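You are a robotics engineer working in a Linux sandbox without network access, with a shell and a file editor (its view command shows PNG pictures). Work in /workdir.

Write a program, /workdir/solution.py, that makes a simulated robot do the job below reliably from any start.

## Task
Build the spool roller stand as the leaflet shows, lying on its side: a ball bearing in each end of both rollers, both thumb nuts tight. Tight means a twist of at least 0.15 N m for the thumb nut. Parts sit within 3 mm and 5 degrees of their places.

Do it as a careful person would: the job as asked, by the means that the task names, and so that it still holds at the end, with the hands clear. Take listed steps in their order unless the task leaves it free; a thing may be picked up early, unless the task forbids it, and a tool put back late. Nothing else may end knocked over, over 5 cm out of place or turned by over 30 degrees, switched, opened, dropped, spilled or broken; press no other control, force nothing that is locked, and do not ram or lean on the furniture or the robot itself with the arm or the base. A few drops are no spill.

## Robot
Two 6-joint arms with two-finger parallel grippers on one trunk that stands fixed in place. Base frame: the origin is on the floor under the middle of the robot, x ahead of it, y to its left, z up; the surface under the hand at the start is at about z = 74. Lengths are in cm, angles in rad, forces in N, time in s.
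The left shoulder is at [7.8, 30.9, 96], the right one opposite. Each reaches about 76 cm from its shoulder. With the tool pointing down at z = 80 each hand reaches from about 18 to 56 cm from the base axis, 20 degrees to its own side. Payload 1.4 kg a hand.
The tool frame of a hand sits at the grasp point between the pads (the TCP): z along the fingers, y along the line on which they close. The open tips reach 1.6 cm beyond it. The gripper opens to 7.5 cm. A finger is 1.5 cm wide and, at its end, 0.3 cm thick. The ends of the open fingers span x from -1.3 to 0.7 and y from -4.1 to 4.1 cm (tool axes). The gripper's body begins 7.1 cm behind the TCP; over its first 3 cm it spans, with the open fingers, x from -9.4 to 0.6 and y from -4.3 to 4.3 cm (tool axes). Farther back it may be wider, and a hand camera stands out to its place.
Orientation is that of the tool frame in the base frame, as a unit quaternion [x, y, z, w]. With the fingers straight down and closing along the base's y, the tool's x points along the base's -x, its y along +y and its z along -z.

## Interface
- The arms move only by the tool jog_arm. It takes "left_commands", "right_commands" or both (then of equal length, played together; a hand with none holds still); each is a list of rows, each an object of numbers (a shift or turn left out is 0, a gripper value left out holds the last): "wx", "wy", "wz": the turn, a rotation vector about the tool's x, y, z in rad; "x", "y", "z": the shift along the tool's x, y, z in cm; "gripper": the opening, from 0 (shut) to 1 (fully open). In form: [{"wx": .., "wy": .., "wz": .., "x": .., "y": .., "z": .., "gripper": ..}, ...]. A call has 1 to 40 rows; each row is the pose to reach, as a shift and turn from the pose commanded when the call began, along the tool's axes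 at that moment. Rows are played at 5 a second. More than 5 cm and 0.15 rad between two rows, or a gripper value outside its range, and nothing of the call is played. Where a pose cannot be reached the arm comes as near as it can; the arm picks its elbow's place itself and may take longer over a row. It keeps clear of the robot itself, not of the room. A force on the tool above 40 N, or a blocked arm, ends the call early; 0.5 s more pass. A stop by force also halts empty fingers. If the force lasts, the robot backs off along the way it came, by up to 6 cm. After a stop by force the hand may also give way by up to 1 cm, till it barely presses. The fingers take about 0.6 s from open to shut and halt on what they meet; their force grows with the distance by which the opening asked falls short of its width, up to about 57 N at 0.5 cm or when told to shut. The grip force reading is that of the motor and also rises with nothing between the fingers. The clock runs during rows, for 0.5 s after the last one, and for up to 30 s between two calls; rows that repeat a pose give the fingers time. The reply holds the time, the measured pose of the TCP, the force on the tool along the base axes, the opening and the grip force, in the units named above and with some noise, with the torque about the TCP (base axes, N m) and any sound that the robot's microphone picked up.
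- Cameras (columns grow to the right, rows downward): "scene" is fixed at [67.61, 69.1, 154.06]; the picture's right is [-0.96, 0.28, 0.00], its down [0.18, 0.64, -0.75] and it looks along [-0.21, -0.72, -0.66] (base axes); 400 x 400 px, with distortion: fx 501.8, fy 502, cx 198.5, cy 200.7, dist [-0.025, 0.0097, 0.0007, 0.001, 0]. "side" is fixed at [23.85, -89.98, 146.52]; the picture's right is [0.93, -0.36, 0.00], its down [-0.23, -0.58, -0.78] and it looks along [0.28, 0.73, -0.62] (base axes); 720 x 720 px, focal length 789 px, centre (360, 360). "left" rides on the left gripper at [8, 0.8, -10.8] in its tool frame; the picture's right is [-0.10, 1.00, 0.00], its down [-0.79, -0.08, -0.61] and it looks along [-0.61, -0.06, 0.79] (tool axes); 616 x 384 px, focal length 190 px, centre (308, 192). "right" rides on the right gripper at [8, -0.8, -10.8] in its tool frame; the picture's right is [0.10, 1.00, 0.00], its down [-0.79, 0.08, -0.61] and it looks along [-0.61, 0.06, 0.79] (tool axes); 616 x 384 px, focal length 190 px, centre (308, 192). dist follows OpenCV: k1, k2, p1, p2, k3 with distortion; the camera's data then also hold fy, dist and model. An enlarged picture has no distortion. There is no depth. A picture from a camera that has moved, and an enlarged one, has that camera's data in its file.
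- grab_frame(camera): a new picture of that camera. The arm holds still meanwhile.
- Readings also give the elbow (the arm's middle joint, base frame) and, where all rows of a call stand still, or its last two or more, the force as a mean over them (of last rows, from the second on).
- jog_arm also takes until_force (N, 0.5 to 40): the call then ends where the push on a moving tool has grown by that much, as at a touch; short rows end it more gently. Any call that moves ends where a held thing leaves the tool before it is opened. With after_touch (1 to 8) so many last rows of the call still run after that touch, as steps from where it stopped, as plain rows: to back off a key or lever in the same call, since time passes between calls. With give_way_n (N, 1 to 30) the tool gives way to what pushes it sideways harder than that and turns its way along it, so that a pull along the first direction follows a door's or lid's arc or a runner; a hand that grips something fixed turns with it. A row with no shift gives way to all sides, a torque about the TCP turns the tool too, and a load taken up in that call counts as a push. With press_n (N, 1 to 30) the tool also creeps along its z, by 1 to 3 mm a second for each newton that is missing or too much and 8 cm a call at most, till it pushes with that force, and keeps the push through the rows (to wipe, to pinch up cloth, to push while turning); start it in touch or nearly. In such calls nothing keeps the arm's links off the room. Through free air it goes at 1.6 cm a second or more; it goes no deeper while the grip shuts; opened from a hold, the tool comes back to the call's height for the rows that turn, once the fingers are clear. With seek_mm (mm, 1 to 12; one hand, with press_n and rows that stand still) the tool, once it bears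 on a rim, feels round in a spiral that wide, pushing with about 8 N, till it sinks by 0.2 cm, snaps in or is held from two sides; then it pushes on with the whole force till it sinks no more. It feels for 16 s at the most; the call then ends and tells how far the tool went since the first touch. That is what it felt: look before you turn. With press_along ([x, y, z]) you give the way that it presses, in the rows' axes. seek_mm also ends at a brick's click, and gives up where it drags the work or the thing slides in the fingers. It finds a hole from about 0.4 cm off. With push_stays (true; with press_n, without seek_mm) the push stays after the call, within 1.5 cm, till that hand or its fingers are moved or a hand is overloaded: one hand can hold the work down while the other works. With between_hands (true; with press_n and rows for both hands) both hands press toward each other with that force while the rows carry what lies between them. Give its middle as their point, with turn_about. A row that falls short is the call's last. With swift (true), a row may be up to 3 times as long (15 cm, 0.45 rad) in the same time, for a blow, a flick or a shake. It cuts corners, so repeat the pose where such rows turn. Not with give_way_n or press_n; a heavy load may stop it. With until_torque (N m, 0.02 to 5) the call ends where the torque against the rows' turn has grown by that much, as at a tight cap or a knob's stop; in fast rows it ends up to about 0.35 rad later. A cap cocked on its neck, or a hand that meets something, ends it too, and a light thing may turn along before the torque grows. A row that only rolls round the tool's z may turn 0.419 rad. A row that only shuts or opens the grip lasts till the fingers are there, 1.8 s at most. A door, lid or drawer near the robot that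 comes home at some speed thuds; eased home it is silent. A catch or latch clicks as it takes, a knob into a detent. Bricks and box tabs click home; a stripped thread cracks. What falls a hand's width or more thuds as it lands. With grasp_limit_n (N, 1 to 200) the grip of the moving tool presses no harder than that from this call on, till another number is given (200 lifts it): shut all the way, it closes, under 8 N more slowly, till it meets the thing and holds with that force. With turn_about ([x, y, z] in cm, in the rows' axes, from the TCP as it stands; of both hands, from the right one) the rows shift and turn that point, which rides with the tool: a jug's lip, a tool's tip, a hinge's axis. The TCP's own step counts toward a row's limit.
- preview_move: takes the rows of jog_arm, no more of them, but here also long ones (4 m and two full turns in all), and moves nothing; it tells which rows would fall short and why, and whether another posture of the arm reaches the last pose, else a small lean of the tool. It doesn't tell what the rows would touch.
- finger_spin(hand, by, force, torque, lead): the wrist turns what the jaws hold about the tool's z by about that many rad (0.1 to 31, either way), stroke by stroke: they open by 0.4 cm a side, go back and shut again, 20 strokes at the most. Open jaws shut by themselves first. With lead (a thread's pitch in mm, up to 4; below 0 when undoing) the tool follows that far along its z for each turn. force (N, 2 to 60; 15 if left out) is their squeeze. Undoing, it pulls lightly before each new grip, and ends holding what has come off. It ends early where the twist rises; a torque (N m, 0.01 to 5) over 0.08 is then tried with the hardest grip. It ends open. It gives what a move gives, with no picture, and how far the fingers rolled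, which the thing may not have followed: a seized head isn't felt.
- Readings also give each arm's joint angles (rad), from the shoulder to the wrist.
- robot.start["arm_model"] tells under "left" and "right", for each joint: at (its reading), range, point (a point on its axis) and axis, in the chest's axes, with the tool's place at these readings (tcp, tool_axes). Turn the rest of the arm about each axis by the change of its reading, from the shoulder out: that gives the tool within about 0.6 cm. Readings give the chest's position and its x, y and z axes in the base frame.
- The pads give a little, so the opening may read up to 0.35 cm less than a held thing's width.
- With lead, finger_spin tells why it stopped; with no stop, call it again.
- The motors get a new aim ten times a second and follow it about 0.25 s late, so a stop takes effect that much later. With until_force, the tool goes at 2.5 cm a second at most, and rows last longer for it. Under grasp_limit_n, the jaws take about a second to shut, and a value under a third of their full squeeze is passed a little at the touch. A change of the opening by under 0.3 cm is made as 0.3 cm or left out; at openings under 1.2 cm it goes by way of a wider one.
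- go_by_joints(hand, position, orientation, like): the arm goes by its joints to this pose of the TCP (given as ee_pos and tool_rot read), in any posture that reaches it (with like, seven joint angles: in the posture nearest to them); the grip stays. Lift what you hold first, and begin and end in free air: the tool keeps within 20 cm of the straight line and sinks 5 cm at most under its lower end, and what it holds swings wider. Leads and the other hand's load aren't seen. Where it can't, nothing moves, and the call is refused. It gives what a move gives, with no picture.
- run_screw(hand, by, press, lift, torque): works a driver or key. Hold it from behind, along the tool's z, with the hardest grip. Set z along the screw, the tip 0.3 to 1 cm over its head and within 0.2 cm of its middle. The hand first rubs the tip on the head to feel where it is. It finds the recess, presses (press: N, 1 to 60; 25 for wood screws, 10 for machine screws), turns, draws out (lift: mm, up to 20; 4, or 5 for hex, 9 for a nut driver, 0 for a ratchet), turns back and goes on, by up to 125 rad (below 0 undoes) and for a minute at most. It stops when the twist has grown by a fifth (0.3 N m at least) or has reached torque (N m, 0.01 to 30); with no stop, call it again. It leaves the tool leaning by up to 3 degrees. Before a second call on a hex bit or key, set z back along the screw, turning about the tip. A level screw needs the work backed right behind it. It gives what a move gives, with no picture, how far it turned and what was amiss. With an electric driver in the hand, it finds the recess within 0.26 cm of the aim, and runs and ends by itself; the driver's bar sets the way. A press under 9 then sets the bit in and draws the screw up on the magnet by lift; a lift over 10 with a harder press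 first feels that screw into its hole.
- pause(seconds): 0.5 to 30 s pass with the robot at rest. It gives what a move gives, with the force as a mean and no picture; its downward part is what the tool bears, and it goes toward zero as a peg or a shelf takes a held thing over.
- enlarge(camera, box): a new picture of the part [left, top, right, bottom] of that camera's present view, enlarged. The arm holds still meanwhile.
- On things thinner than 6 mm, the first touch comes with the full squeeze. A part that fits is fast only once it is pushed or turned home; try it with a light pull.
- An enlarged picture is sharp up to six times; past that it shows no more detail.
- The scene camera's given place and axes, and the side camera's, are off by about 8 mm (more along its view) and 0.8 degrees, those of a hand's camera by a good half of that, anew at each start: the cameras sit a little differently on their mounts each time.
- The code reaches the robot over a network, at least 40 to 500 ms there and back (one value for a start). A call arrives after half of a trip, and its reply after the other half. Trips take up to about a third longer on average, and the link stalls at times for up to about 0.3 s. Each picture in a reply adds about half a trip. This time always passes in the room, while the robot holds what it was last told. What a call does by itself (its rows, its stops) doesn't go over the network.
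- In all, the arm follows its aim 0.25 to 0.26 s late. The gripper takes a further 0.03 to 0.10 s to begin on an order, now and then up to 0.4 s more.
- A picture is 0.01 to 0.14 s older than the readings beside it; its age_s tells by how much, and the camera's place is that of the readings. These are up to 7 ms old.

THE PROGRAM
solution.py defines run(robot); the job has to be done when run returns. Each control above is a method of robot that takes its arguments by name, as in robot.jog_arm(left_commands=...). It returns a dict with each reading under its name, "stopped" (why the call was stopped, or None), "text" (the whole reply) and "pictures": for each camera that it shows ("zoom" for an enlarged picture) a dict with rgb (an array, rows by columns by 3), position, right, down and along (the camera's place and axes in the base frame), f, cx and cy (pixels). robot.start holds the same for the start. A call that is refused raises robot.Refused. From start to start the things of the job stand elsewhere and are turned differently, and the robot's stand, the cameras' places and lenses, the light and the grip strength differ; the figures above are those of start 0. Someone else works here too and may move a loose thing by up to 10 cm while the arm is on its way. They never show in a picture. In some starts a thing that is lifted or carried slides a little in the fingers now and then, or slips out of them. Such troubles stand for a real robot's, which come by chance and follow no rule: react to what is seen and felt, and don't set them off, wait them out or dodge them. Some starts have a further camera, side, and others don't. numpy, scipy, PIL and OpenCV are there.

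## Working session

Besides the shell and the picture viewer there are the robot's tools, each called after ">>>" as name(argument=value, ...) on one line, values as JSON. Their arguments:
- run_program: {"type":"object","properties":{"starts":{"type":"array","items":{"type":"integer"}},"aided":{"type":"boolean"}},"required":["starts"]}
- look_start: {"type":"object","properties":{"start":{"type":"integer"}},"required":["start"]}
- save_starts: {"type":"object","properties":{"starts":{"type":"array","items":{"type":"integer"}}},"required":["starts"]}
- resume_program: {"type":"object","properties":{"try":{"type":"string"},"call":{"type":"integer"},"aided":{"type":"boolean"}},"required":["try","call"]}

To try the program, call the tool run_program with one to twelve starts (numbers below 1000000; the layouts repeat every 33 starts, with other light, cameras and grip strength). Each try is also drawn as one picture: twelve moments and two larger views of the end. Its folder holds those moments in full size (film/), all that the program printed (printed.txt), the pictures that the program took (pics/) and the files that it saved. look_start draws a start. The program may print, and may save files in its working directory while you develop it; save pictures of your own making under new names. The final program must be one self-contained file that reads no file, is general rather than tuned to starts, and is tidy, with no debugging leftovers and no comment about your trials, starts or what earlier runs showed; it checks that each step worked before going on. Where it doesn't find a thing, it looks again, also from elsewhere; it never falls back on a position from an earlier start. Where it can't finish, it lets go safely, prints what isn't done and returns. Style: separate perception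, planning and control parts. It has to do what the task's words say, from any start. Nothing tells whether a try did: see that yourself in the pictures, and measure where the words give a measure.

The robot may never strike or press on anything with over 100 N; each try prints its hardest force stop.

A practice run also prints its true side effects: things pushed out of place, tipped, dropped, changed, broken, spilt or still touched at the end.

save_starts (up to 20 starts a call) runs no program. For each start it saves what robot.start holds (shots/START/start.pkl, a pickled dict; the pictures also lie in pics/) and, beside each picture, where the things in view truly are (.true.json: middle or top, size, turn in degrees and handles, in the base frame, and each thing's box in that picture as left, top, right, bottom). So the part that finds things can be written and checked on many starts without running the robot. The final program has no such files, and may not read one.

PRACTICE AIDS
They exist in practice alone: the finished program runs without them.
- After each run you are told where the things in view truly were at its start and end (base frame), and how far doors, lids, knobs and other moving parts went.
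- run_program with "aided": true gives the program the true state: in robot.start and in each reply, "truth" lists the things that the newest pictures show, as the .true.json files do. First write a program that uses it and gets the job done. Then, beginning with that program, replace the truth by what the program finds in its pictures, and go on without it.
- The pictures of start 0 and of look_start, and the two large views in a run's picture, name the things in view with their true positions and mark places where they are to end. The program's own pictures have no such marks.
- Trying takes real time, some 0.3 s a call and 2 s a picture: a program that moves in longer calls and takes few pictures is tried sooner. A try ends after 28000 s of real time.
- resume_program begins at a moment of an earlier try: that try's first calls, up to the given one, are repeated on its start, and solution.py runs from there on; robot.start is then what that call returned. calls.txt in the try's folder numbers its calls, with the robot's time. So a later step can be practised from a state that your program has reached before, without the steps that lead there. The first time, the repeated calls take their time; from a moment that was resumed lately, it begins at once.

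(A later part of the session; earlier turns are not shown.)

```bash
cd /workdir && wc -l src/*.py dev/*.py
```

```text
   114 src/a_base.py
   414 src/b_shapes.py
    91 src/b_zchain.py
   259 src/c_vision.py
   196 src/d_belief.py
   248 src/e_eye.py
   423 src/f_plan.py
   113 src/g_arm.py
   135 src/h_cell.py
   155 src/i_scout.py
   291 src/j_fitter.py
   156 src/k_nuts.py
    75 src/l_job.py
    15 dev/bias.py
     4 dev/build.py
    18 dev/dims0.py
    62 dev/dims1.py
     9 dev/dims2.py
    56 dev/drop.py
     7 dev/ed.py
    48 dev/ex.py
     9 dev/fric.py
   173 dev/h.py
    36 dev/kin.py
    24 dev/lay.py
    19 dev/mont.py
    12 dev/montage.py
    15 dev/pic.py
     8 dev/show.py
    16 dev/slips.py
  2670 dev/sol.py
     5 dev/stub.py
    21 dev/t1.py
    21 dev/t10.py
    26 dev/t11.py
    18 dev/t12.py
    16 dev/t13.py
    17 dev/t2.py
    52 dev/t3.py
    35 dev/t4.py
    60 dev/t5.py
    19 dev/t6.py
    11 dev/t7.py
    15 dev/t8.py
    30 dev/t9.py
     8 dev/t_a.py
    14 dev/t_all.py
    12 dev/t_b.py
    11 dev/t_body.py
    28 dev/t_body2.py
    17 dev/t_body3.py
    29 dev/t_body4.py
    14 dev/t_body5.py
    28 dev/t_body6.py
    27 dev/t_body7.py
    20 dev/t_far.py
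    17 dev/t_fit.py
    13 dev/t_line.py
     9 dev/t_oor.py
    46 dev/t_plan.py
    14 dev/t_r2.py
    16 dev/t_r3.py
    13 dev/t_reach.py
    12 dev/t_roll.py
    14 dev/t_span.py
     9 dev/t_starts.py
    11 dev/t_sweep.py
    17 dev/t_top.py
    42 dev/viz.py
  6658 total
```

```bash
cd /workdir && cat src/a_base.py src/b_shapes.py src/b_zchain.py
```

```text
"""Builds the spool roller stand with two soft arms that are guided by their hand cameras.

The file has five parts: geometry, perception, planning, control and the job itself.
Lengths are in cm, angles in rad, and poses are 4 x 4 matrices.
"""
import collections
import contextlib
import functools
import itertools
from dataclasses import dataclass, field, replace

import cv2
import numpy as np
from scipy.linalg import block_diag
from scipy.spatial import ConvexHull
from scipy.spatial.transform import Rotation
from scipy.stats import siegelslopes

# ======================================================================================
# Geometry
# ======================================================================================

UP = np.array([0.0, 0.0, 1.0])
HANDS = ("left", "right")
SIDES = {"left": 1, "right": -1}
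OTHER = {"left": "right", "right": "left"}
DEG = np.pi / 180


def unit(v):
    v = np.asarray(v, float)
    return v / np.maximum(np.linalg.norm(v, axis=-1, keepdims=True), 1e-12)


def norm(v):
    return float(np.linalg.norm(v))


def wrap(angle, period=2 * np.pi):
    return (angle + period / 2) % period - period / 2


def rot(vector):
    return cv2.Rodrigues(np.asarray(vector, float))[0]


def rot_z(angle):
    return rot([0.0, 0.0, angle])


def rot_vector(matrix):
    return Rotation.from_matrix(matrix).as_rotvec()


def nearest_rotation(matrix):
    return Rotation.from_matrix(matrix).as_matrix()


def turn_between(a, b):
    """The smallest rotation that takes direction a to direction b."""
    a, b = unit(a), unit(b)
    axis = np.cross(a, b)
    return rot(unit(axis) * np.arctan2(norm(axis), a @ b))


def angle_between(a, b):
    return float(np.arccos(np.clip(unit(a) @ unit(b), -1, 1)))


def pose(position=(0, 0, 0), rotation=None):
    result = np.eye(4)
    result[:3, 3] = position
    if rotation is not None:
        result[:3, :3] = rotation
    return result


def inv(p):
    return pose(-p[:3, :3].T @ p[:3, 3], p[:3, :3].T)


def apply(p, points):
    return np.asarray(points, float) @ p[:3, :3].T + p[:3, 3]


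def shifted(p, shift):
    return pose(p[:3, 3] + shift, p[:3, :3])


def difference(a, b):
    """Shift and turn from pose a to pose b, in the axes of a."""
    step = inv(a) @ b
    return np.r_[step[:3, 3], rot_vector(step[:3, :3])]


def stepped(p, step):
    return p @ pose(step[:3], rot(step[3:]))


def blend(a, b, share):
    return stepped(a, difference(a, b) * share)


def heading(p):
    return float(np.arctan2(p[1, 0], p[0, 0]))


def lean(p):
    return angle_between(p[:3, 2], UP)


def upright(p):
    """The same pose with its z axis turned to the vertical."""
    return pose(p[:3, 3], turn_between(p[:3, 2], UP) @ p[:3, :3])


# ======================================================================================
# Geometry: the shapes of the parts, each with its origin in the middle of its underside
# ======================================================================================

TOP, BOTTOM = (0, 90), (0, -90)


@dataclass
class Edges:
    """Points on edges, with the way the edge runs and the way a colour channel rises across it."""
    points: np.ndarray
    tangents: np.ndarray
    rising: np.ndarray
    channels: np.ndarray
    weights: np.ndarray
    play: np.ndarray              # how far the edge may show out of place, being soft or on a loose part

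    @staticmethod
    def of(points, tangents, rising, channel, weight=1.0):
        count = len(points)
        return Edges(points, np.broadcast_to(tangents, (count, 3)), np.broadcast_to(rising, (count, 3)),
                     np.full(count, CHANNEL_INDEX[channel]), np.full(count, float(weight)), np.zeros(count))

    @staticmethod
    def join(pieces):
        return Edges(*(np.concatenate([getattr(p, name) for p in pieces]) for name in Edges.__annotations__))

    def subset(self, keep):
        return Edges(*(getattr(self, name)[keep] for name in Edges.__annotations__))

    def loosened(self, play, weight=1.0):
        return replace(self, weights=self.weights * weight, play=self.play + play)

    def moved(self, where):
        turn = where[:3, :3].T
        return replace(self, points=apply(where, self.points), tangents=self.tangents @ turn, rising=self.rising @ turn)


@dataclass
class Block:
    """A convex solid: the planes of its faces, and points spread over its skin."""
    normals: np.ndarray
    offsets: np.ndarray
    skin: np.ndarray

    @staticmethod
    def box(low, high):
        grid = np.array(list(itertools.product(*(spaced(a, b) for a, b in zip(low, high)))))
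        skin = grid[np.any(np.isclose(grid, low) | np.isclose(grid, high), axis=1)]
        return Block(np.vstack([np.eye(3), -np.eye(3)]), np.r_[high, -np.asarray(low, float)], skin)

    @staticmethod
    def column(radius, bottom, top, centre=(0, 0), sides=16):
        normals = radial(np.arange(sides) * 2 * np.pi / sides)
        offsets = normals[:, :2] @ centre + radius * np.cos(np.pi / sides)
        skin = np.vstack([circle(radius, z, centre, int(6 + 8 * radius))[0] for z in spaced(bottom, top)])
        return Block(np.vstack([normals, UP, -UP]), np.r_[offsets, top, -bottom], skin)

    @staticmethod
    def hull(corners):
        planes = np.unique(ConvexHull(corners).equations.round(6), axis=0)
        return Block(planes[:, :3], -planes[:, 3], np.array(corners, float))

    def grown(self, margin):
        return Block(self.normals, self.offsets + margin, self.skin)

    def moved(self, where):
        normals = self.normals @ where[:3, :3].T
        return Block(normals, self.offsets + normals @ where[:3, 3], apply(where, self.skin))

    def distance(self, points):
        """A lower bound of each point's distance, below zero inside."""
        return (points @ self.normals.T - self.offsets).max(-1)

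    def blocks(self, eye, points):
        """Whether the solid lies between the eye and each point."""
        room = self.offsets - 0.015 - self.normals @ eye
        rate = (points - eye) @ self.normals.T
        share = room / np.where(np.abs(rate) < 1e-9, 1e-9, rate)
        enter = np.where(rate < 0, share, 0).max(-1)
        leave = np.where(rate >= 0, share, 1).min(-1)
        return enter < leave


def spaced(low, high, spacing=0.7):
    return np.linspace(low, high, 1 + int(np.ceil((high - low) / spacing)))


def radial(angles):
    return np.stack([np.cos(angles), np.sin(angles), np.zeros_like(angles)], -1)


def circle(radius, height, centre=(0, 0), count=48):
    """A level circle as its points and their outward directions."""
    outward = radial((np.arange(count) + 0.5) * 2 * np.pi / count)
    return outward * radius + [centre[0], centre[1], height], outward


def rectangle(half_x, half_y, height, corner=0.1, spacing=0.25):
    """The straight sides of a level rectangle as their points and outward directions."""
    points, outward = [], []
    for axis, sign in itertools.product((0, 1), (-1, 1)):
        half = (half_x, half_y)
        reach = half[1 - axis] - corner
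        side = np.full((max(3, int(2 * reach / spacing)), 3), float(height))
        side[:, axis], side[:, 1 - axis] = sign * half[axis], np.linspace(-reach, reach, len(side))
        points.append(side)
        outward.append(np.tile(sign * np.eye(3)[axis], (len(side), 1)))
    return np.vstack(points), np.vstack(outward)


def facing(eye, points, normals):
    return np.einsum("ni,ni->n", unit(eye - points), np.broadcast_to(normals, points.shape))


def marking(eye, outline, channel, inward=True, weight=1.0, face=UP):
    """An outline on a level face, across which the channel rises inward or outward."""
    points, outward = outline
    edges = Edges.of(points, np.cross(UP, outward), -outward if inward else outward, channel, weight)
    return edges.subset(facing(eye, points, face) > 0.1)


def rim(eye, outline, slopes, channel, sign=1, weight=1.0):
    """Those parts of a rim that stand out against what lies behind.

    slopes tells how many degrees the normals of the rim's two faces point above the level.
    """
    points, outward = outline
    first, second = (outward * np.cos(s * DEG) + UP * np.sin(s * DEG) for s in slopes)
    edges = Edges.of(points, np.cross(UP, outward), -sign * unit(first + second), channel, weight)
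    return edges.subset(facing(eye, points, first) * facing(eye, points, second) < 0)


def flanks(eye, radius, bottom, top, channel, centre=(0, 0), sign=1, weight=1.0, spacing=0.2):
    """The two lines along which an upright cylinder ends for the eye."""
    away = eye[:2] - centre
    bearing, spread = np.arctan2(away[1], away[0]), np.arccos(min(1.0, radius / max(norm(away), 1e-6)))
    heights = np.linspace(bottom, top, max(3, int((top - bottom) / spacing)))
    outward = np.repeat(radial(np.array([bearing - spread, bearing + spread])), len(heights), axis=0)
    points = outward * radius + [centre[0], centre[1], 0] + np.tile(heights, 2)[:, None] * UP
    return Edges.of(points, UP, -sign * outward, channel, weight).subset(np.full(len(points), spread > 0.5))


def box_outline(eye, low, high, channel, skip=None, spacing=0.15):
    """The silhouette of a box, without the edges of the face whose normal is skip."""
    pieces = []
    for axis, signs in itertools.product(range(3), itertools.product((-1, 1), repeat=2)):
        others = [k for k in range(3) if k != axis]
        normals = [sign * np.eye(3)[k] for k, sign in zip(others, signs)]
        if skip is not None and any(n @ skip > 0.5 for n in normals):
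            continue
        points = np.zeros((max(2, int((high[axis] - low[axis]) / spacing)), 3))
        points[:, axis] = np.linspace(low[axis] + 0.12, high[axis] - 0.12, len(points))
        for k, sign in zip(others, signs):
            points[:, k] = high[k] if sign > 0 else low[k]
        edges = Edges.of(points, np.eye(3)[axis], -normals[0] - normals[1], channel)
        pieces.append(edges.subset(facing(eye, points, normals[0]) * facing(eye, points, normals[1]) < 0))
    return Edges.join(pieces)


class Shape:
    """What all parts have: solids, the edges that an eye sees, and the turns that leave them the same."""
    name: str
    height: float
    solids: list
    rests = (0.0,)                # heights above the bench at which it may be found
    symmetry = np.pi              # the smallest turn that changes nothing; 0 for a round part
    play = 0.08                   # how far it may be out of place on the stand
    fit_error = (0.015, 0.002)    # how well its edges can give its place and its attitude
    depth_error = 0.002           # and its distance from the eye, as a share of it
    evidence = 0.6                # the share of its edges that has to show where it is expected
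    inner = np.eye(4)             # the part's pose in these axes

    @property
    def part(self):
        return self

    def edges(self, eye):
        raise NotImplementedError

    def pieces(self, where):
        """The parts that it consists of, each with its pose."""
        return [(self.part, where @ self.inner)]

    def skin(self):
        return np.vstack([solid.skin for solid in self.solids])

    def solids_at(self, where, margin=0.0):
        return [solid.grown(margin).moved(where) for solid in self.solids]

    def against_background(self, eye, edges, solids):
        behind = edges.points + unit(edges.points - eye) * 30
        covered = np.zeros(len(behind), bool)
        for solid in solids:
            covered |= solid.blocks(eye, behind)
        return edges.subset(~covered)


class Plate(Shape):
    """What the two plates have in common."""
    name, height, rests = "plate", 0.8, (0.6,)
    length, width, thickness = 15.0, 5.0, 0.8
    slot = (3.07, 0.87)
    pitch = 5.2                   # from the middle to each axle
    axles = ((-pitch, 0.0), (pitch, 0.0))
    solids = [Block.box((-7.5, -2.5, 0), (7.5, 2.5, 0.8))]

    def slab_edges(self, eye):
        top, bottom = (rectangle(self.length / 2, self.width / 2, z, 0.6) for z in (self.thickness, 0))
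        slot = rectangle(self.slot[0] / 2, self.slot[1] / 2, self.thickness, 0.12, 0.15)
        return [rim(eye, top, TOP, "orange"), rim(eye, bottom, BOTTOM, "orange", weight=0.6),
                marking(eye, slot, "bright", inward=False)]

    def edges(self, eye):
        return Edges.join(self.slab_edges(eye))


class SidePlate(Plate):
    name, rests, play = "side plate", (1.2, 0.0), 0.04
    hole_radius, seat = 0.436, 8.5

    def edges(self, eye):
        holes = [marking(eye, circle(self.hole_radius, self.height, c, 16), "bright", False) for c in self.axles]
        return Edges.join(self.slab_edges(eye) + holes)


class AxlePlate(Plate):
    name, height, rests = "axle plate", 10.15, (0.0,)
    thread, radius, chamfer, flat = 8.6, 0.4, 0.13, 0.305
    solids = Plate.solids + [Block.column(0.38, 0.8, 10.0, c) for c in Plate.axles]

    def tip_edges(self, eye, among_greys=False):
        """The axles' tips, which may be lighter or darker than a grey background."""
        channel, shoulder = "any" if among_greys else "steel", self.height - self.chamfer
        pieces = []
        for centre in self.axles:
            top = circle(self.flat if among_greys else self.radius - self.chamfer, self.height, centre, 24)
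            pieces += [flanks(eye, self.radius, self.thread + 0.3, shoulder - 0.05, channel, centre, spacing=0.12),
                       rim(eye, circle(self.radius, shoulder, centre, 32), (0, 45), channel),
                       marking(eye, top, channel) if among_greys else rim(eye, top, (45, 90), channel)]
        return pieces

    def edges(self, eye):
        return Edges.join(self.slab_edges(eye) + self.tip_edges(eye))


class Bearing(Shape):
    name, height, rests, symmetry, play = "bearing", 0.7, (1.6, 0.0), 0, 0.03
    fit_error, depth_error = (0.03, 0.015), 0.012
    radius = 1.1
    seal = (0.617, 0.933)
    solids = [Block.column(1.1, 0, 0.7)]

    def edges(self, eye):
        return Edges.join([marking(eye, circle(self.seal[1], self.height), "red"),
                           marking(eye, circle(self.seal[0], self.height, count=32), "red", inward=False)])


class Roller(Shape):
    name, height, symmetry = "roller", 7.4, 0
    fit_error, depth_error, evidence = (0.03, 0.004), 0.005, 0.48
    radius, flange_radius, flange, mouth = 1.5, 1.9, 0.3, 1.2
    solids = [Block.column(1.5, 0, 7.4), Block.column(1.9, 0, 0.3), Block.column(1.9, 7.1, 7.4)]

    def edges(self, eye):
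        pieces = [flanks(eye, self.radius, self.flange + 0.2, self.height - self.flange - 0.2, "pale").loosened(0.03),
                  marking(eye, circle(self.mouth, self.height, count=40), "bright", inward=False).loosened(0.07)]
        for bottom in (0, self.height - self.flange):
            for z, face in ((bottom, BOTTOM), (bottom + self.flange, TOP)):
                edges = rim(eye, circle(self.flange_radius, z, count=64), face, "pale")
                pieces.append(self.against_background(eye, edges, self.solids[:1]))
        return Edges.join(pieces)


class Brace(Shape):
    name, height, rests = "cross brace", 9.1, (0.5,)
    fit_error, depth_error = (0.03, 0.006), 0.005
    width, thickness = 4.2, 0.8
    tab_width, tab = 3.0, 0.7
    solids = [Block.box((-2.1, -0.4, 0.7), (2.1, 0.4, 8.4)), Block.box((-1.5, -0.4, 0.1), (1.5, 0.4, 9.0))]

    def edges(self, eye):
        x, y, tab_x = self.width / 2, self.thickness / 2, self.tab_width / 2
        edges = Edges.join([box_outline(eye, (-x, -y, self.tab), (x, y, self.height - self.tab), "blue"),
                            box_outline(eye, (-tab_x, -y, self.height - self.tab), (tab_x, y, self.height - 0.08),
                                        "blue", skip=-UP)])
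        return self.against_background(eye, edges, [solid.grown(-0.05) for solid in self.solids])


class Nut(Shape):
    name, height, symmetry = "thumb nut", 1.4, 0
    fit_error, depth_error = (0.04, 0.02), 0.01
    radius, boss, bore = 1.4, 0.4, 0.43
    start, seat, lead = 10.05, 9.3, 0.125      # heights on the stand at which its thread takes and ends
    solids = [Block.column(1.4, 0.4, 1.4), Block.column(0.7, 0, 0.4)]

    def edges(self, eye):
        return Edges.join([rim(eye, circle(self.radius, self.height, count=64), TOP, "dark"),
                           rim(eye, circle(self.radius, self.boss, count=64), BOTTOM, "dark"),
                           flanks(eye, self.radius + 0.03, self.boss + 0.1, self.height - 0.1, "dark", weight=0.5),
                           marking(eye, circle(self.bore, self.height, count=16), "dark")])


class Fallen(Shape):
    """A part that has tipped over by some degrees toward +x."""

    def __init__(self, part, degrees, symmetry):
        self.upright, self.name, self.symmetry = part, part.name, symmetry
        self.fit_error, self.depth_error, self.evidence = part.fit_error, part.depth_error, part.evidence
        rotation = rot([0, degrees * DEG, 0]) @ rot_z(np.pi / 2)
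        corners = part.skin() @ rotation.T
        low, high = corners.min(0), corners.max(0)
        self.inner = pose(-np.r_[(low + high)[:2] / 2, low[2]], rotation)
        self.height, self.solids = high[2] - low[2], part.solids_at(self.inner)

    @property
    def part(self):
        return self.upright

    def edges(self, eye):
        return self.part.edges(apply(inv(self.inner), eye)).moved(self.inner)


PLATE, SIDE_PLATE, AXLE_PLATE = Plate(), SidePlate(), AxlePlate()
BEARING, ROLLER, BRACE, NUT = Bearing(), Roller(), Brace(), Nut()
LYING_ROLLER, LYING_BRACE = Fallen(ROLLER, 90, np.pi), Fallen(BRACE, 90, np.pi)
NEEDED = {AXLE_PLATE: 1, SIDE_PLATE: 1, BRACE: 1, ROLLER: 2, NUT: 2, BEARING: 4}


class Stand(AxlePlate):
    """The axle plate with the parts that are on it so far, each as its shape and its pose on the plate."""

    def __init__(self, parts=()):
        self.parts = list(parts)
        self.solids = AXLE_PLATE.solids + [s for shape, seat in self.parts for s in shape.solids_at(seat)]

    def without(self, shape, seat):
        return Stand(part for part in self.parts if part[0] is not shape or norm(part[1][:3, 3] - seat[:3, 3]) > 2)

    def plus(self, shape, seat):
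        return Stand(self.without(shape, seat).parts + [(shape, seat)])

    def has(self, shape, seat=None):
        if seat is None:
            return any(part is shape for part, _ in self.parts)
        return len(self.without(shape, seat).parts) < len(self.parts)

    def pieces(self, where):
        return [(AXLE_PLATE, where)] + [(shape, where @ seat) for shape, seat in self.parts]

    def edges(self, eye):
        pieces = self.slab_edges(eye) + self.tip_edges(eye, self.has(ROLLER) and not self.has(SIDE_PLATE))
        for part in self.parts:
            shape, seat = part
            edges = shape.edges(apply(inv(seat), eye)).moved(seat)
            if shape in (ROLLER, BRACE):
                edges = edges.subset(edges.channels != CHANNEL_INDEX["bright"])
                behind = [s for other in self.parts if other is not part and other[0] in (ROLLER, BRACE)
                          for s in other[0].solids_at(other[1], 0.15)]
                edges = self.against_background(eye, edges, behind)
            if shape is SIDE_PLATE:
                edges = edges.subset(edges.channels == CHANNEL_INDEX["orange"])
            pieces.append(edges.loosened(shape.play, (0.014 / shape.play) ** 2))
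        return Edges.join(pieces)


class FingerOutline(Shape):
    """The fingers as their own camera sees them, dark against the bench; the origin is the TCP."""
    solids = []
    lines = (((0.51, 0.06, 1.45), (0.56, 0.16, 1.45), (0, 0, 1), 3),          # from, to, way out, points
             ((0.54, 0.35, 1.06), (0.55, 0.77, -1.32), (0, 1, 0), 20),
             ((0.59, 1.01, -1.95), (0.61, 1.73, -3.7), (0, 1, 0), 16),
             ((0.32, 0.0, 1.47), (-0.38, 0.0, 1.47), (0, -1, 0), 6),
             ((-0.96, 0.0, 1.12), (-2.85, 0.0, -1.47), (0, -1, 0), 16))

    def __init__(self, opening):
        self.opening = opening

    def edges(self, eye):
        pieces = []
        for side, (first, last, way_out, count) in itertools.product((-1, 1), self.lines):
            if way_out[1] < 0 and side * eye[1] > self.opening / 2 - 0.3:
                continue
            mirror = np.array([1, side, 1])
            points = (np.linspace(first, last, count) + [0, self.opening / 2, 0]) * mirror
            pieces.append(Edges.of(points, unit(points[-1] - points[0]), way_out * mirror, "bright",
                                   3 if way_out[2] else 1))
        return Edges.join(pieces)


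FINGERTIPS = np.array([0.0, 0.0, 1.2])
FINGER_SECTIONS = ((1.6, -0.7, 0.6, 0.3), (-1.5, -3.2, 0.7, 0.8), (-4.7, -8.5, 0.7, 2.2), (-7.1, -9.5, 0.7, 2.8))
GRIPPER_BODY = Block.box((-9.4, -4.6, -14), (0.7, 4.6, -6.8))
HAND_CAMERA = Block.box((0, -2.8, -14), (10.5, 2.8, -8.8))
WRIST = Block.box((-16, -4.5, -28), (0, 4.5, -13))
ROBOT_BODY = Block.hull(list(itertools.product((-30, 15), (-45, 45), (0, 83.5))))      # the arms keep these balls out of it
HAND_BALLS = np.array([(x, side * y, z) for x, y, z in ((-7.8, 3.4, -5.7), (10.4, 1.5, -10.7), (-1, 3.9, -3.7)) for side in (-1, 1)])
HAND_RADII = np.repeat([4.1, 1.5, 3.9], 2)


def finger_corners(section, side):
    z, back, front, thickness = section
    return [(x, side * y, z) for x in (back, front) for y in (0, thickness)]


FINGERS = {side: [Block.hull(finger_corners(a, side) + finger_corners(b, side))
                  for a, b in itertools.pairwise(FINGER_SECTIONS)] for side in (-1, 1)}


def gripper_solids(opening):
    """The fingers and their body, in the tool's axes."""
    return [solid.moved(pose((0, side * opening / 2, 0))) for side in (-1, 1) for solid in FINGERS[side]] + [GRIPPER_BODY]


# ======================================================================================
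# Geometry: the arms
# ======================================================================================

def skew(v):
    return np.cross(np.eye(3), v)


def poses(positions, rotations):
    """Like pose, for any number of them."""
    result = np.zeros(np.shape(rotations)[:-2] + (4, 4))
    result[..., :3, :3], result[..., :3, 3], result[..., 3, 3] = rotations, positions, 1
    return result


class Chain:
    """The kinematics of one arm as its readings describe it; all methods take whole batches."""
    STRAIGHTEST = 0.52            # with a straighter elbow, the joints' friction reads as a force on the tool
    WRIST_STOP = np.pi / 2

    def __init__(self, start, hand):
        model = start["arm_model"][hand]
        chest = pose(start["chest position"], nearest_rotation(np.transpose(start["chest axes"])))
        self.used = used = [i for i, (low, high) in enumerate(model["range"]) if high > low]
        self.home = np.array(model["at"])[used]
        self.low, self.high = np.array(model["range"])[used].T
        self.low[2] = self.STRAIGHTEST
        self.points = apply(chest, np.array(model["point"])[used])
        self.axes = unit(np.array(model["axis"])[used] @ chest[:3, :3].T)
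        self.tool = chest @ pose(model["tcp"], nearest_rotation(np.transpose(model["tool_axes"])))
        self.shoulder = self.points[0]
        self.generators = np.zeros((len(used), 4, 4))
        for generator, axis, point in zip(self.generators, self.axes, self.points):
            generator[:3, :3], generator[:3, 3] = skew(axis), np.cross(point, axis)

    def links(self, joints):
        """How each link has moved from its home; the links are the first axis of the result."""
        turns = np.moveaxis(np.asarray(joints) - self.home, -1, 0)[..., None, None]
        steps = [np.eye(4) + np.sin(t) * g + (1 - np.cos(t)) * (g @ g) for t, g in zip(turns, self.generators)]
        return np.array(list(itertools.accumulate(steps, np.matmul)))

    def forward(self, joints):
        return self.links(joints)[-1] @ self.tool

    def motion(self, joints):
        """The tool's pose, and the shift and turn that each joint gives the tool's point."""
        links = self.links(joints)
        tool = links[-1] @ self.tool
        axes = np.einsum("j...ab,jb->j...a", links[..., :3, :3], self.axes)
        points = np.einsum("j...ab,jb->j...a", links[..., :3, :3], self.points) + links[..., :3, 3]
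        return tool, np.moveaxis(np.concatenate([np.cross(axes, tool[..., :3, 3] - points), axes], -1), 0, -1)

    def bearing(self, points):
        away = np.asarray(points)[..., :2] - self.shoulder[:2]
        return np.arctan2(away[..., 1], away[..., 0])

    def seed(self, targets):
        """The home posture, swung round to each target and rolled like it."""
        joints = np.tile(self.home, (len(targets), 1))
        swing = wrap(self.bearing(targets[:, :3, 3]) - self.bearing(self.tool[:3, 3]))
        joints[:, 0] += swing * np.sign(self.axes[0, 2])
        turn = np.swapaxes(self.forward(joints)[:, :3, :3], 1, 2) @ targets[:, :3, :3]
        roll = np.arctan2(turn[:, 1, 0] - turn[:, 0, 1], turn[:, 0, 0] + turn[:, 1, 1])
        joints[:, -1] = wrap(joints[:, -1] + roll * np.sign(self.axes[-1] @ self.tool[:3, 2]))
        return joints

    def inverse(self, targets, seed=None, rounds=25):
        """The joints for each target, whatever their limits, and whether they do reach it."""
        batch = np.reshape(targets, (-1, 4, 4))
        joints = self.seed(batch) if seed is None else np.array(np.broadcast_to(seed, (len(batch), 6)))
        scale = np.array([1, 1, 1, 20, 20, 20])
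        busy = np.arange(len(batch))
        for _ in range(rounds):
            tool, motion = self.motion(joints[busy])
            turn = Rotation.from_matrix(batch[busy, :3, :3] @ np.swapaxes(tool[:, :3, :3], 1, 2)).as_rotvec()
            miss = np.hstack([batch[busy, :3, 3] - tool[:, :3, 3], turn]) * scale
            off = np.abs(miss).max(1) > 1e-3
            busy, miss, motion = busy[off], miss[off], motion[off] * scale[:, None]
            if not len(busy):
                break
            back = np.swapaxes(motion, 1, 2)
            step = np.linalg.solve(back @ motion + 0.3 * np.eye(6), back @ miss[..., None])[..., 0]
            joints[busy] += step / np.maximum(1, np.abs(step).max(1, keepdims=True) / 0.4)
        shape = np.shape(targets)[:-2]
        return joints.reshape(shape + (6,)), ~np.isin(np.arange(len(batch)), busy).reshape(shape)

    def room(self, joints):
        """How far the joint that is nearest to a limit is from it."""
        return np.minimum(joints - self.low, self.high - joints).min(-1)
```

```bash
cd /workdir && cat src/c_vision.py
```

```text
# ======================================================================================
# Perception: pictures, and fitting a shape to the edges in them
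# ======================================================================================

WOOD = np.array([1.0, 0.72, 0.39])
CHANNELS = {                      # weights on red, green and blue once the bench has the colour WOOD
    "orange": (1.0, -1.39, 0.0),
    "red": (1.0, -0.5, -0.5),
    "blue": (-0.8, 0.0, 0.8),
    "pale": (-0.39, 0.0, 1.0),
    "steel": (-0.39, 0.0, 1.0),
    "bright": (0.5, 0.4, 0.1),
    "dark": (0.5, 0.4, 0.1),
    "any": (0.4, 0.4, 0.3),       # edges in this channel may rise or fall
}
CHANNEL_INDEX = {name: i for i, name in enumerate(CHANNELS)}


def camera_pose(data):
    return pose(data["position"], nearest_rotation(np.column_stack([data["right"], data["down"], data["along"]])))


def colour_gains(rgb):
    """The factors that give the bench in this picture the colour WOOD."""
    colours = rgb.reshape(-1, 3) + 1.0
    redder, yellower = np.log(colours[:, 0] / colours[:, 1]), np.log(colours[:, 1] / colours[:, 2])
    wooden = (redder > 0.05) & (redder < 0.55) & (yellower > 0.4) & (yellower < 0.95) & (colours[:, 0] > 60)
    return WOOD / np.median(colours[wooden] if wooden.any() else colours, axis=0)


class Picture:
    """A picture with its camera's pose and its colours scaled to those of the bench."""

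    def __init__(self, data, gains):
        self.rgb = data["rgb"].astype(np.float32) * gains.astype(np.float32)
        self.pose = camera_pose(data)
        self.f = float(data["f"])
        self.centre = np.array([data["cx"], data["cy"]], float) - 0.5
        self.size = np.array(self.rgb.shape[1::-1])
        self.channels = self.rgb @ np.array(list(CHANNELS.values()), np.float32).T
        steel, dark = (self.channels[..., CHANNEL_INDEX[name]] for name in ("steel", "dark"))
        steel[:], dark[:] = steel.clip(None, 0.22), -np.sqrt(dark + 0.01)
        self.blockers = []
        self.known_gradients = {}

    def project(self, points):
        local = apply(inv(self.pose), points)
        return self.centre + self.f * local[..., :2] / np.maximum(local[..., 2:], 0.1)

    def ray(self, pixels):
        flat = (np.asarray(pixels, float) - self.centre) / self.f
        return unit(np.concatenate([flat, np.ones_like(flat[..., :1])], -1)) @ self.pose[:3, :3].T

    def on_level(self, pixels, height):
        """Where the rays through these pixels meet a level plane."""
        rays = self.ray(pixels)
        reach = (height - self.pose[2, 3]) / np.minimum(rays[..., 2:], -1e-3)
        return self.pose[:3, 3] + rays * reach

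    def holds(self, pixels, margin=2):
        return np.all((pixels >= margin) & (pixels <= self.size - 1 - margin), axis=-1)

    def sample(self, pixels, image=None):
        image = self.rgb if image is None else image
        grid = np.asarray(pixels, np.float32).reshape(len(pixels), -1, 2)
        values = cv2.remap(image, grid[..., 0], grid[..., 1], cv2.INTER_LINEAR, borderMode=cv2.BORDER_REPLICATE)
        return values.reshape(np.shape(pixels)[:-1] + image.shape[2:])

    def gradients(self, blur):
        """For each pixel and channel, the rise across an edge that is about blur pixels wide."""
        if blur not in self.known_gradients:
            smooth = cv2.GaussianBlur(self.channels, (0, 0), blur)
            self.known_gradients[blur] = np.stack(np.gradient(smooth, axis=(1, 0)), -1) * 2.5 * blur
        return self.known_gradients[blur]

    def sees(self, points, blockers=()):
        """Which of these points lie in the picture and behind none of the solids."""
        eye = self.pose[:3, 3]
        seen = self.holds(self.project(points)) & ((points - eye) @ self.pose[:3, 2] > 1)
        for solid in itertools.chain(self.blockers, blockers):
            seen[seen] = ~solid.blocks(eye, points[seen])
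        return seen


@dataclass
class Fit:
    pose: np.ndarray
    spread: np.ndarray            # covariance of the shift and turn, in the shape's axes
    matched: np.ndarray           # for each edge point in view, whether it lies on an edge
    weights: np.ndarray

    def good(self, share, count=20):
        """Whether enough edge points match, counted plainly or by their weights."""
        return self.matched.sum() >= count and max(self.matched.mean(), self.matched @ self.weights / self.weights.sum()) >= share


def edge_offsets(picture, pixels, normals, channels, reach):
    """Along each normal, the offset of the likeliest rising edge within reach, and whether there is one."""
    stride = max(0.5, reach.max() / 12)
    steps = np.arange(-reach.max() - 2, reach.max() + 2.01, stride)
    sideways = np.array([-1.5, 0.0, 1.5])[:, None] * np.stack([-normals[:, 1], normals[:, 0]], -1)[:, None]
    grid = pixels[:, None, None] + steps[:, None, None] * normals[:, None, None] + sideways[:, None]
    profiles = np.zeros(grid.shape[:2], np.float32)
    for channel in np.unique(channels):
        rows = channels == channel
        profiles[rows] = picture.sample(grid[rows], picture.channels[..., channel]).mean(-1)
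    blur = max(0.8 / stride, 0.8)
    taps = np.arange(-int(3 * blur + 0.5), int(3 * blur + 0.5) + 1)
    kernel = taps * np.exp(-0.5 * (taps / blur) ** 2)
    rise = cv2.filter2D(profiles, -1, (kernel / kernel[taps > 0].sum())[None].astype(np.float32),
                        borderType=cv2.BORDER_REPLICATE)
    rise = np.where((channels == CHANNEL_INDEX["any"])[:, None], np.abs(rise), rise)
    middle = rise[:, 1:-1]
    peaks = (middle > rise[:, :-2]) & (middle >= rise[:, 2:]) & (middle > 0.02)
    merit = np.where(peaks, np.sqrt(np.clip(middle, 0, 0.25)) * np.exp(-0.5 * (steps[1:-1] / reach[:, None]) ** 2), 0)
    best = merit.argmax(1) + 1
    rows = np.arange(len(best))
    before, at, after = rise[rows, best - 1], rise[rows, best], rise[rows, best + 1]
    offsets = steps[best] + stride * 0.5 * (before - after) / np.minimum(before - 2 * at + after, -1e-9)
    return offsets, merit.max(1) > 0


@dataclass
class Outline:
    """The edge points of a shape as a picture would show them."""
    edges: Edges
    pixels: np.ndarray
    normals: np.ndarray
    slopes: np.ndarray            # pixels along the normal for each shift and turn of the shape
    scale: float                  # pixels per cm


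def outline_in(picture, shape, where, blockers=()):
    to_camera = inv(picture.pose) @ where
    eye = inv(to_camera)[:3, 3]
    edges = shape.edges(eye)
    seen = picture.sees(apply(where, edges.points), blockers)
    for solid in shape.solids:
        seen[seen] = ~solid.blocks(eye, edges.points[seen])
    if seen.sum() < 3:
        return None
    edges = edges.subset(seen)
    local = apply(to_camera, edges.points)
    pixels = picture.centre + picture.f * local[:, :2] / local[:, 2:]
    slope = np.zeros((len(local), 2, 3))
    slope[:, 0, 0] = slope[:, 1, 1] = 1
    slope[:, :, 2] = -local[:, :2] / local[:, 2:]
    slope = (picture.f / local[:, 2])[:, None, None] * slope @ to_camera[:3, :3]
    along = unit(np.einsum("nij,nj->ni", slope, edges.tangents))
    normals = np.stack([-along[:, 1], along[:, 0]], -1)
    normals *= np.sign(np.einsum("ni,nij,nj->n", normals, slope, edges.rising) + 1e-12)[:, None]
    push = np.einsum("ni,nij->nj", normals, slope)
    slopes = np.hstack([push, np.cross(edges.points, push)])
    return Outline(edges, pixels, normals, slopes, picture.f / np.median(local[:, 2]))


def measure_edges(shape, where, picture, reach_cm, blockers):
    """For the shape's edge points in view: offsets to the picture's edges, and how a step changes them."""
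    outline = outline_in(picture, shape, where, blockers)
    if outline is None:
        return None
    reach = np.maximum(2.0, (reach_cm + outline.edges.play) * outline.scale + 2 * (outline.edges.play > 0))
    offsets, found = edge_offsets(picture, outline.pixels, outline.normals, outline.edges.channels, reach)
    found &= (outline.edges.channels != CHANNEL_INDEX["any"]) | (reach_cm < 0.1)
    return offsets, found, outline.slopes, outline.edges.weights, reach


def search_shape(shape, picture, guesses, radius, blockers=(), grain=0.12):
    """Slides each guess's outline over the picture by up to radius; gives the best pose and its score."""
    best = guesses[0], 0.0
    for guess in guesses:
        outline = outline_in(picture, shape, guess, blockers)
        if outline is None:
            continue
        stride = max(1.0, grain * outline.scale)
        gradients = picture.gradients(round(stride))
        span = np.arange(-int(radius * outline.scale / stride), int(radius * outline.scale / stride) + 1) * stride
        shifts = np.stack(np.meshgrid(span, span), -1).reshape(-1, 2)
        shifts = shifts[np.hypot(*shifts.T) <= span[-1] + 1e-6]
        some = slice(None, None, 1 + len(outline.pixels) // 150)
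        spots = np.clip(np.round(outline.pixels[some] + shifts[:, None]).astype(int), 0, picture.size - 1)
        local = gradients[spots[..., 1], spots[..., 0], outline.edges.channels[some]]
        across = np.einsum("snk,nk->sn", local, outline.normals[some])
        score = (np.clip(across / 0.08, 0, 1) * (across / (np.hypot(local[..., 0], local[..., 1]) + 1e-6)) ** 4).mean(1)
        score *= 1 - 0.1 * np.square(shifts).sum(1) / max(span[-1] ** 2, 1)
        if score.max() > best[1]:
            anchor = apply(guess, outline.edges.points.mean(0))
            moved = picture.on_level(picture.project(anchor) + shifts[score.argmax()], anchor[2])
            best = shifted(guess, moved - anchor), float(score.max())
    return best


def fit_shape(shape, pictures, guess, doubt, reach=0.6, blockers=(), start=None):
    """Moves a shape from a guessed pose onto the edges in the pictures.

    doubt is the covariance of the guess: three shifts and three turns in the shape's axes.
    reach is how far from its edges the search starts.
    """
    stiffness = np.linalg.inv(doubt)
    where = guess if start is None else start
    result = Fit(where, doubt, np.zeros(0, bool), np.zeros(0))
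    reaches = [r for r in reach * 0.6 ** np.arange(10) if r > 0.1] + [0.09, 0.07, 0.05]
    for reach_cm in [reach] + reaches:
        found = [measure_edges(shape, where, p, reach_cm, blockers) for p in pictures]
        found = [m for m in found if m is not None]
        if not found:
            return result
        offsets, valid, slopes, weights, limit = (np.concatenate(column) for column in zip(*found))
        drift = difference(guess, where)
        step = np.zeros(6)
        for share in (1.5, 1.0, 0.7, 0.5):
            width = np.maximum(limit * share, 1.2)
            misses = offsets - slopes @ step
            trust = weights * valid * np.clip(1 - (misses / width) ** 2, 0, 1) ** 2 / np.maximum(0.5 * width, 0.9) ** 2
            information = slopes.T @ (slopes * trust[:, None]) + stiffness
            step = np.linalg.solve(information, slopes.T @ (trust * offsets) - stiffness @ drift)
        where = stepped(where, step)
        close = valid & (np.abs(offsets - slopes @ step) < np.maximum(0.4 * limit, 1.0))
        result = Fit(where, np.linalg.inv(information), close, weights)
    return result


def doubt_of(*deviations):
    return np.diag(np.square(np.hstack(deviations), dtype=float))


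def find_shape(shape, pictures, guess, doubt, blockers=()):
    """Fits a shape from the guess and, if that may be far off and does not fit well, after a coarse search."""
    shift, turn = (np.sqrt(np.linalg.eigvalsh(doubt[k:k + 3, k:k + 3])[-1]) for k in (0, 3))
    radius = np.linalg.norm(shape.skin(), axis=1).max()
    plain = fit_shape(shape, pictures, guess, doubt, 0.3, blockers)
    if shift + turn * radius < 0.15 or plain.good(0.95):
        return plain
    steps = int(min(2.5 * np.sqrt(doubt[5, 5]), shape.symmetry / 2) / (4 * DEG))
    guesses = [guess @ pose(rotation=rot_z(k * 4 * DEG)) for k in range(-steps, steps + 1)]
    start, _ = search_shape(shape, pictures[0], guesses, np.clip(3 * shift, 0.5, 4.0), blockers)
    searched = fit_shape(shape, pictures, guess, doubt, np.clip(2 * turn * radius, 0.3, 0.8), blockers, start)
    return max(plain, searched, key=lambda fit: fit.matched.sum() - 0.4 * len(fit.matched))


def locate_camera(picture, nominal, opening):
    """The camera's true pose in the tool's axes, from the outline of the fingers."""
    fingers = FingerOutline(opening)
    picture.pose, picture.blockers = nominal, []
    span = np.arange(-1.4, 1.41, 0.07)
    shifts = np.stack(np.meshgrid(span, span), -1).reshape(-1, 2)
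    gradients = picture.gradients(2)[:, :, CHANNEL_INDEX["bright"]]
    best, start = 0.0, np.eye(4)
    for depth in np.arange(-2.0, 2.01, 0.25):
        guess = pose(nominal[:3, 2] * depth)
        outline = outline_in(picture, fingers, guess)
        spots = np.clip(np.round(outline.pixels + shifts[:, None] * outline.scale).astype(int), 0, picture.size - 1)
        score = np.clip((gradients[spots[..., 1], spots[..., 0]] * outline.normals).sum(-1) / 0.15, 0, 1).mean(1)
        if score.max() > best:
            best, start = score.max(), shifted(guess, nominal[:3, :2] @ shifts[score.argmax()])
    fit = fit_shape(fingers, [picture], np.eye(4), doubt_of([1.0] * 3, [0.003] * 3), 0.2, start=start)
    return inv(fit.pose) @ nominal if fit.good(0.75) else None
```

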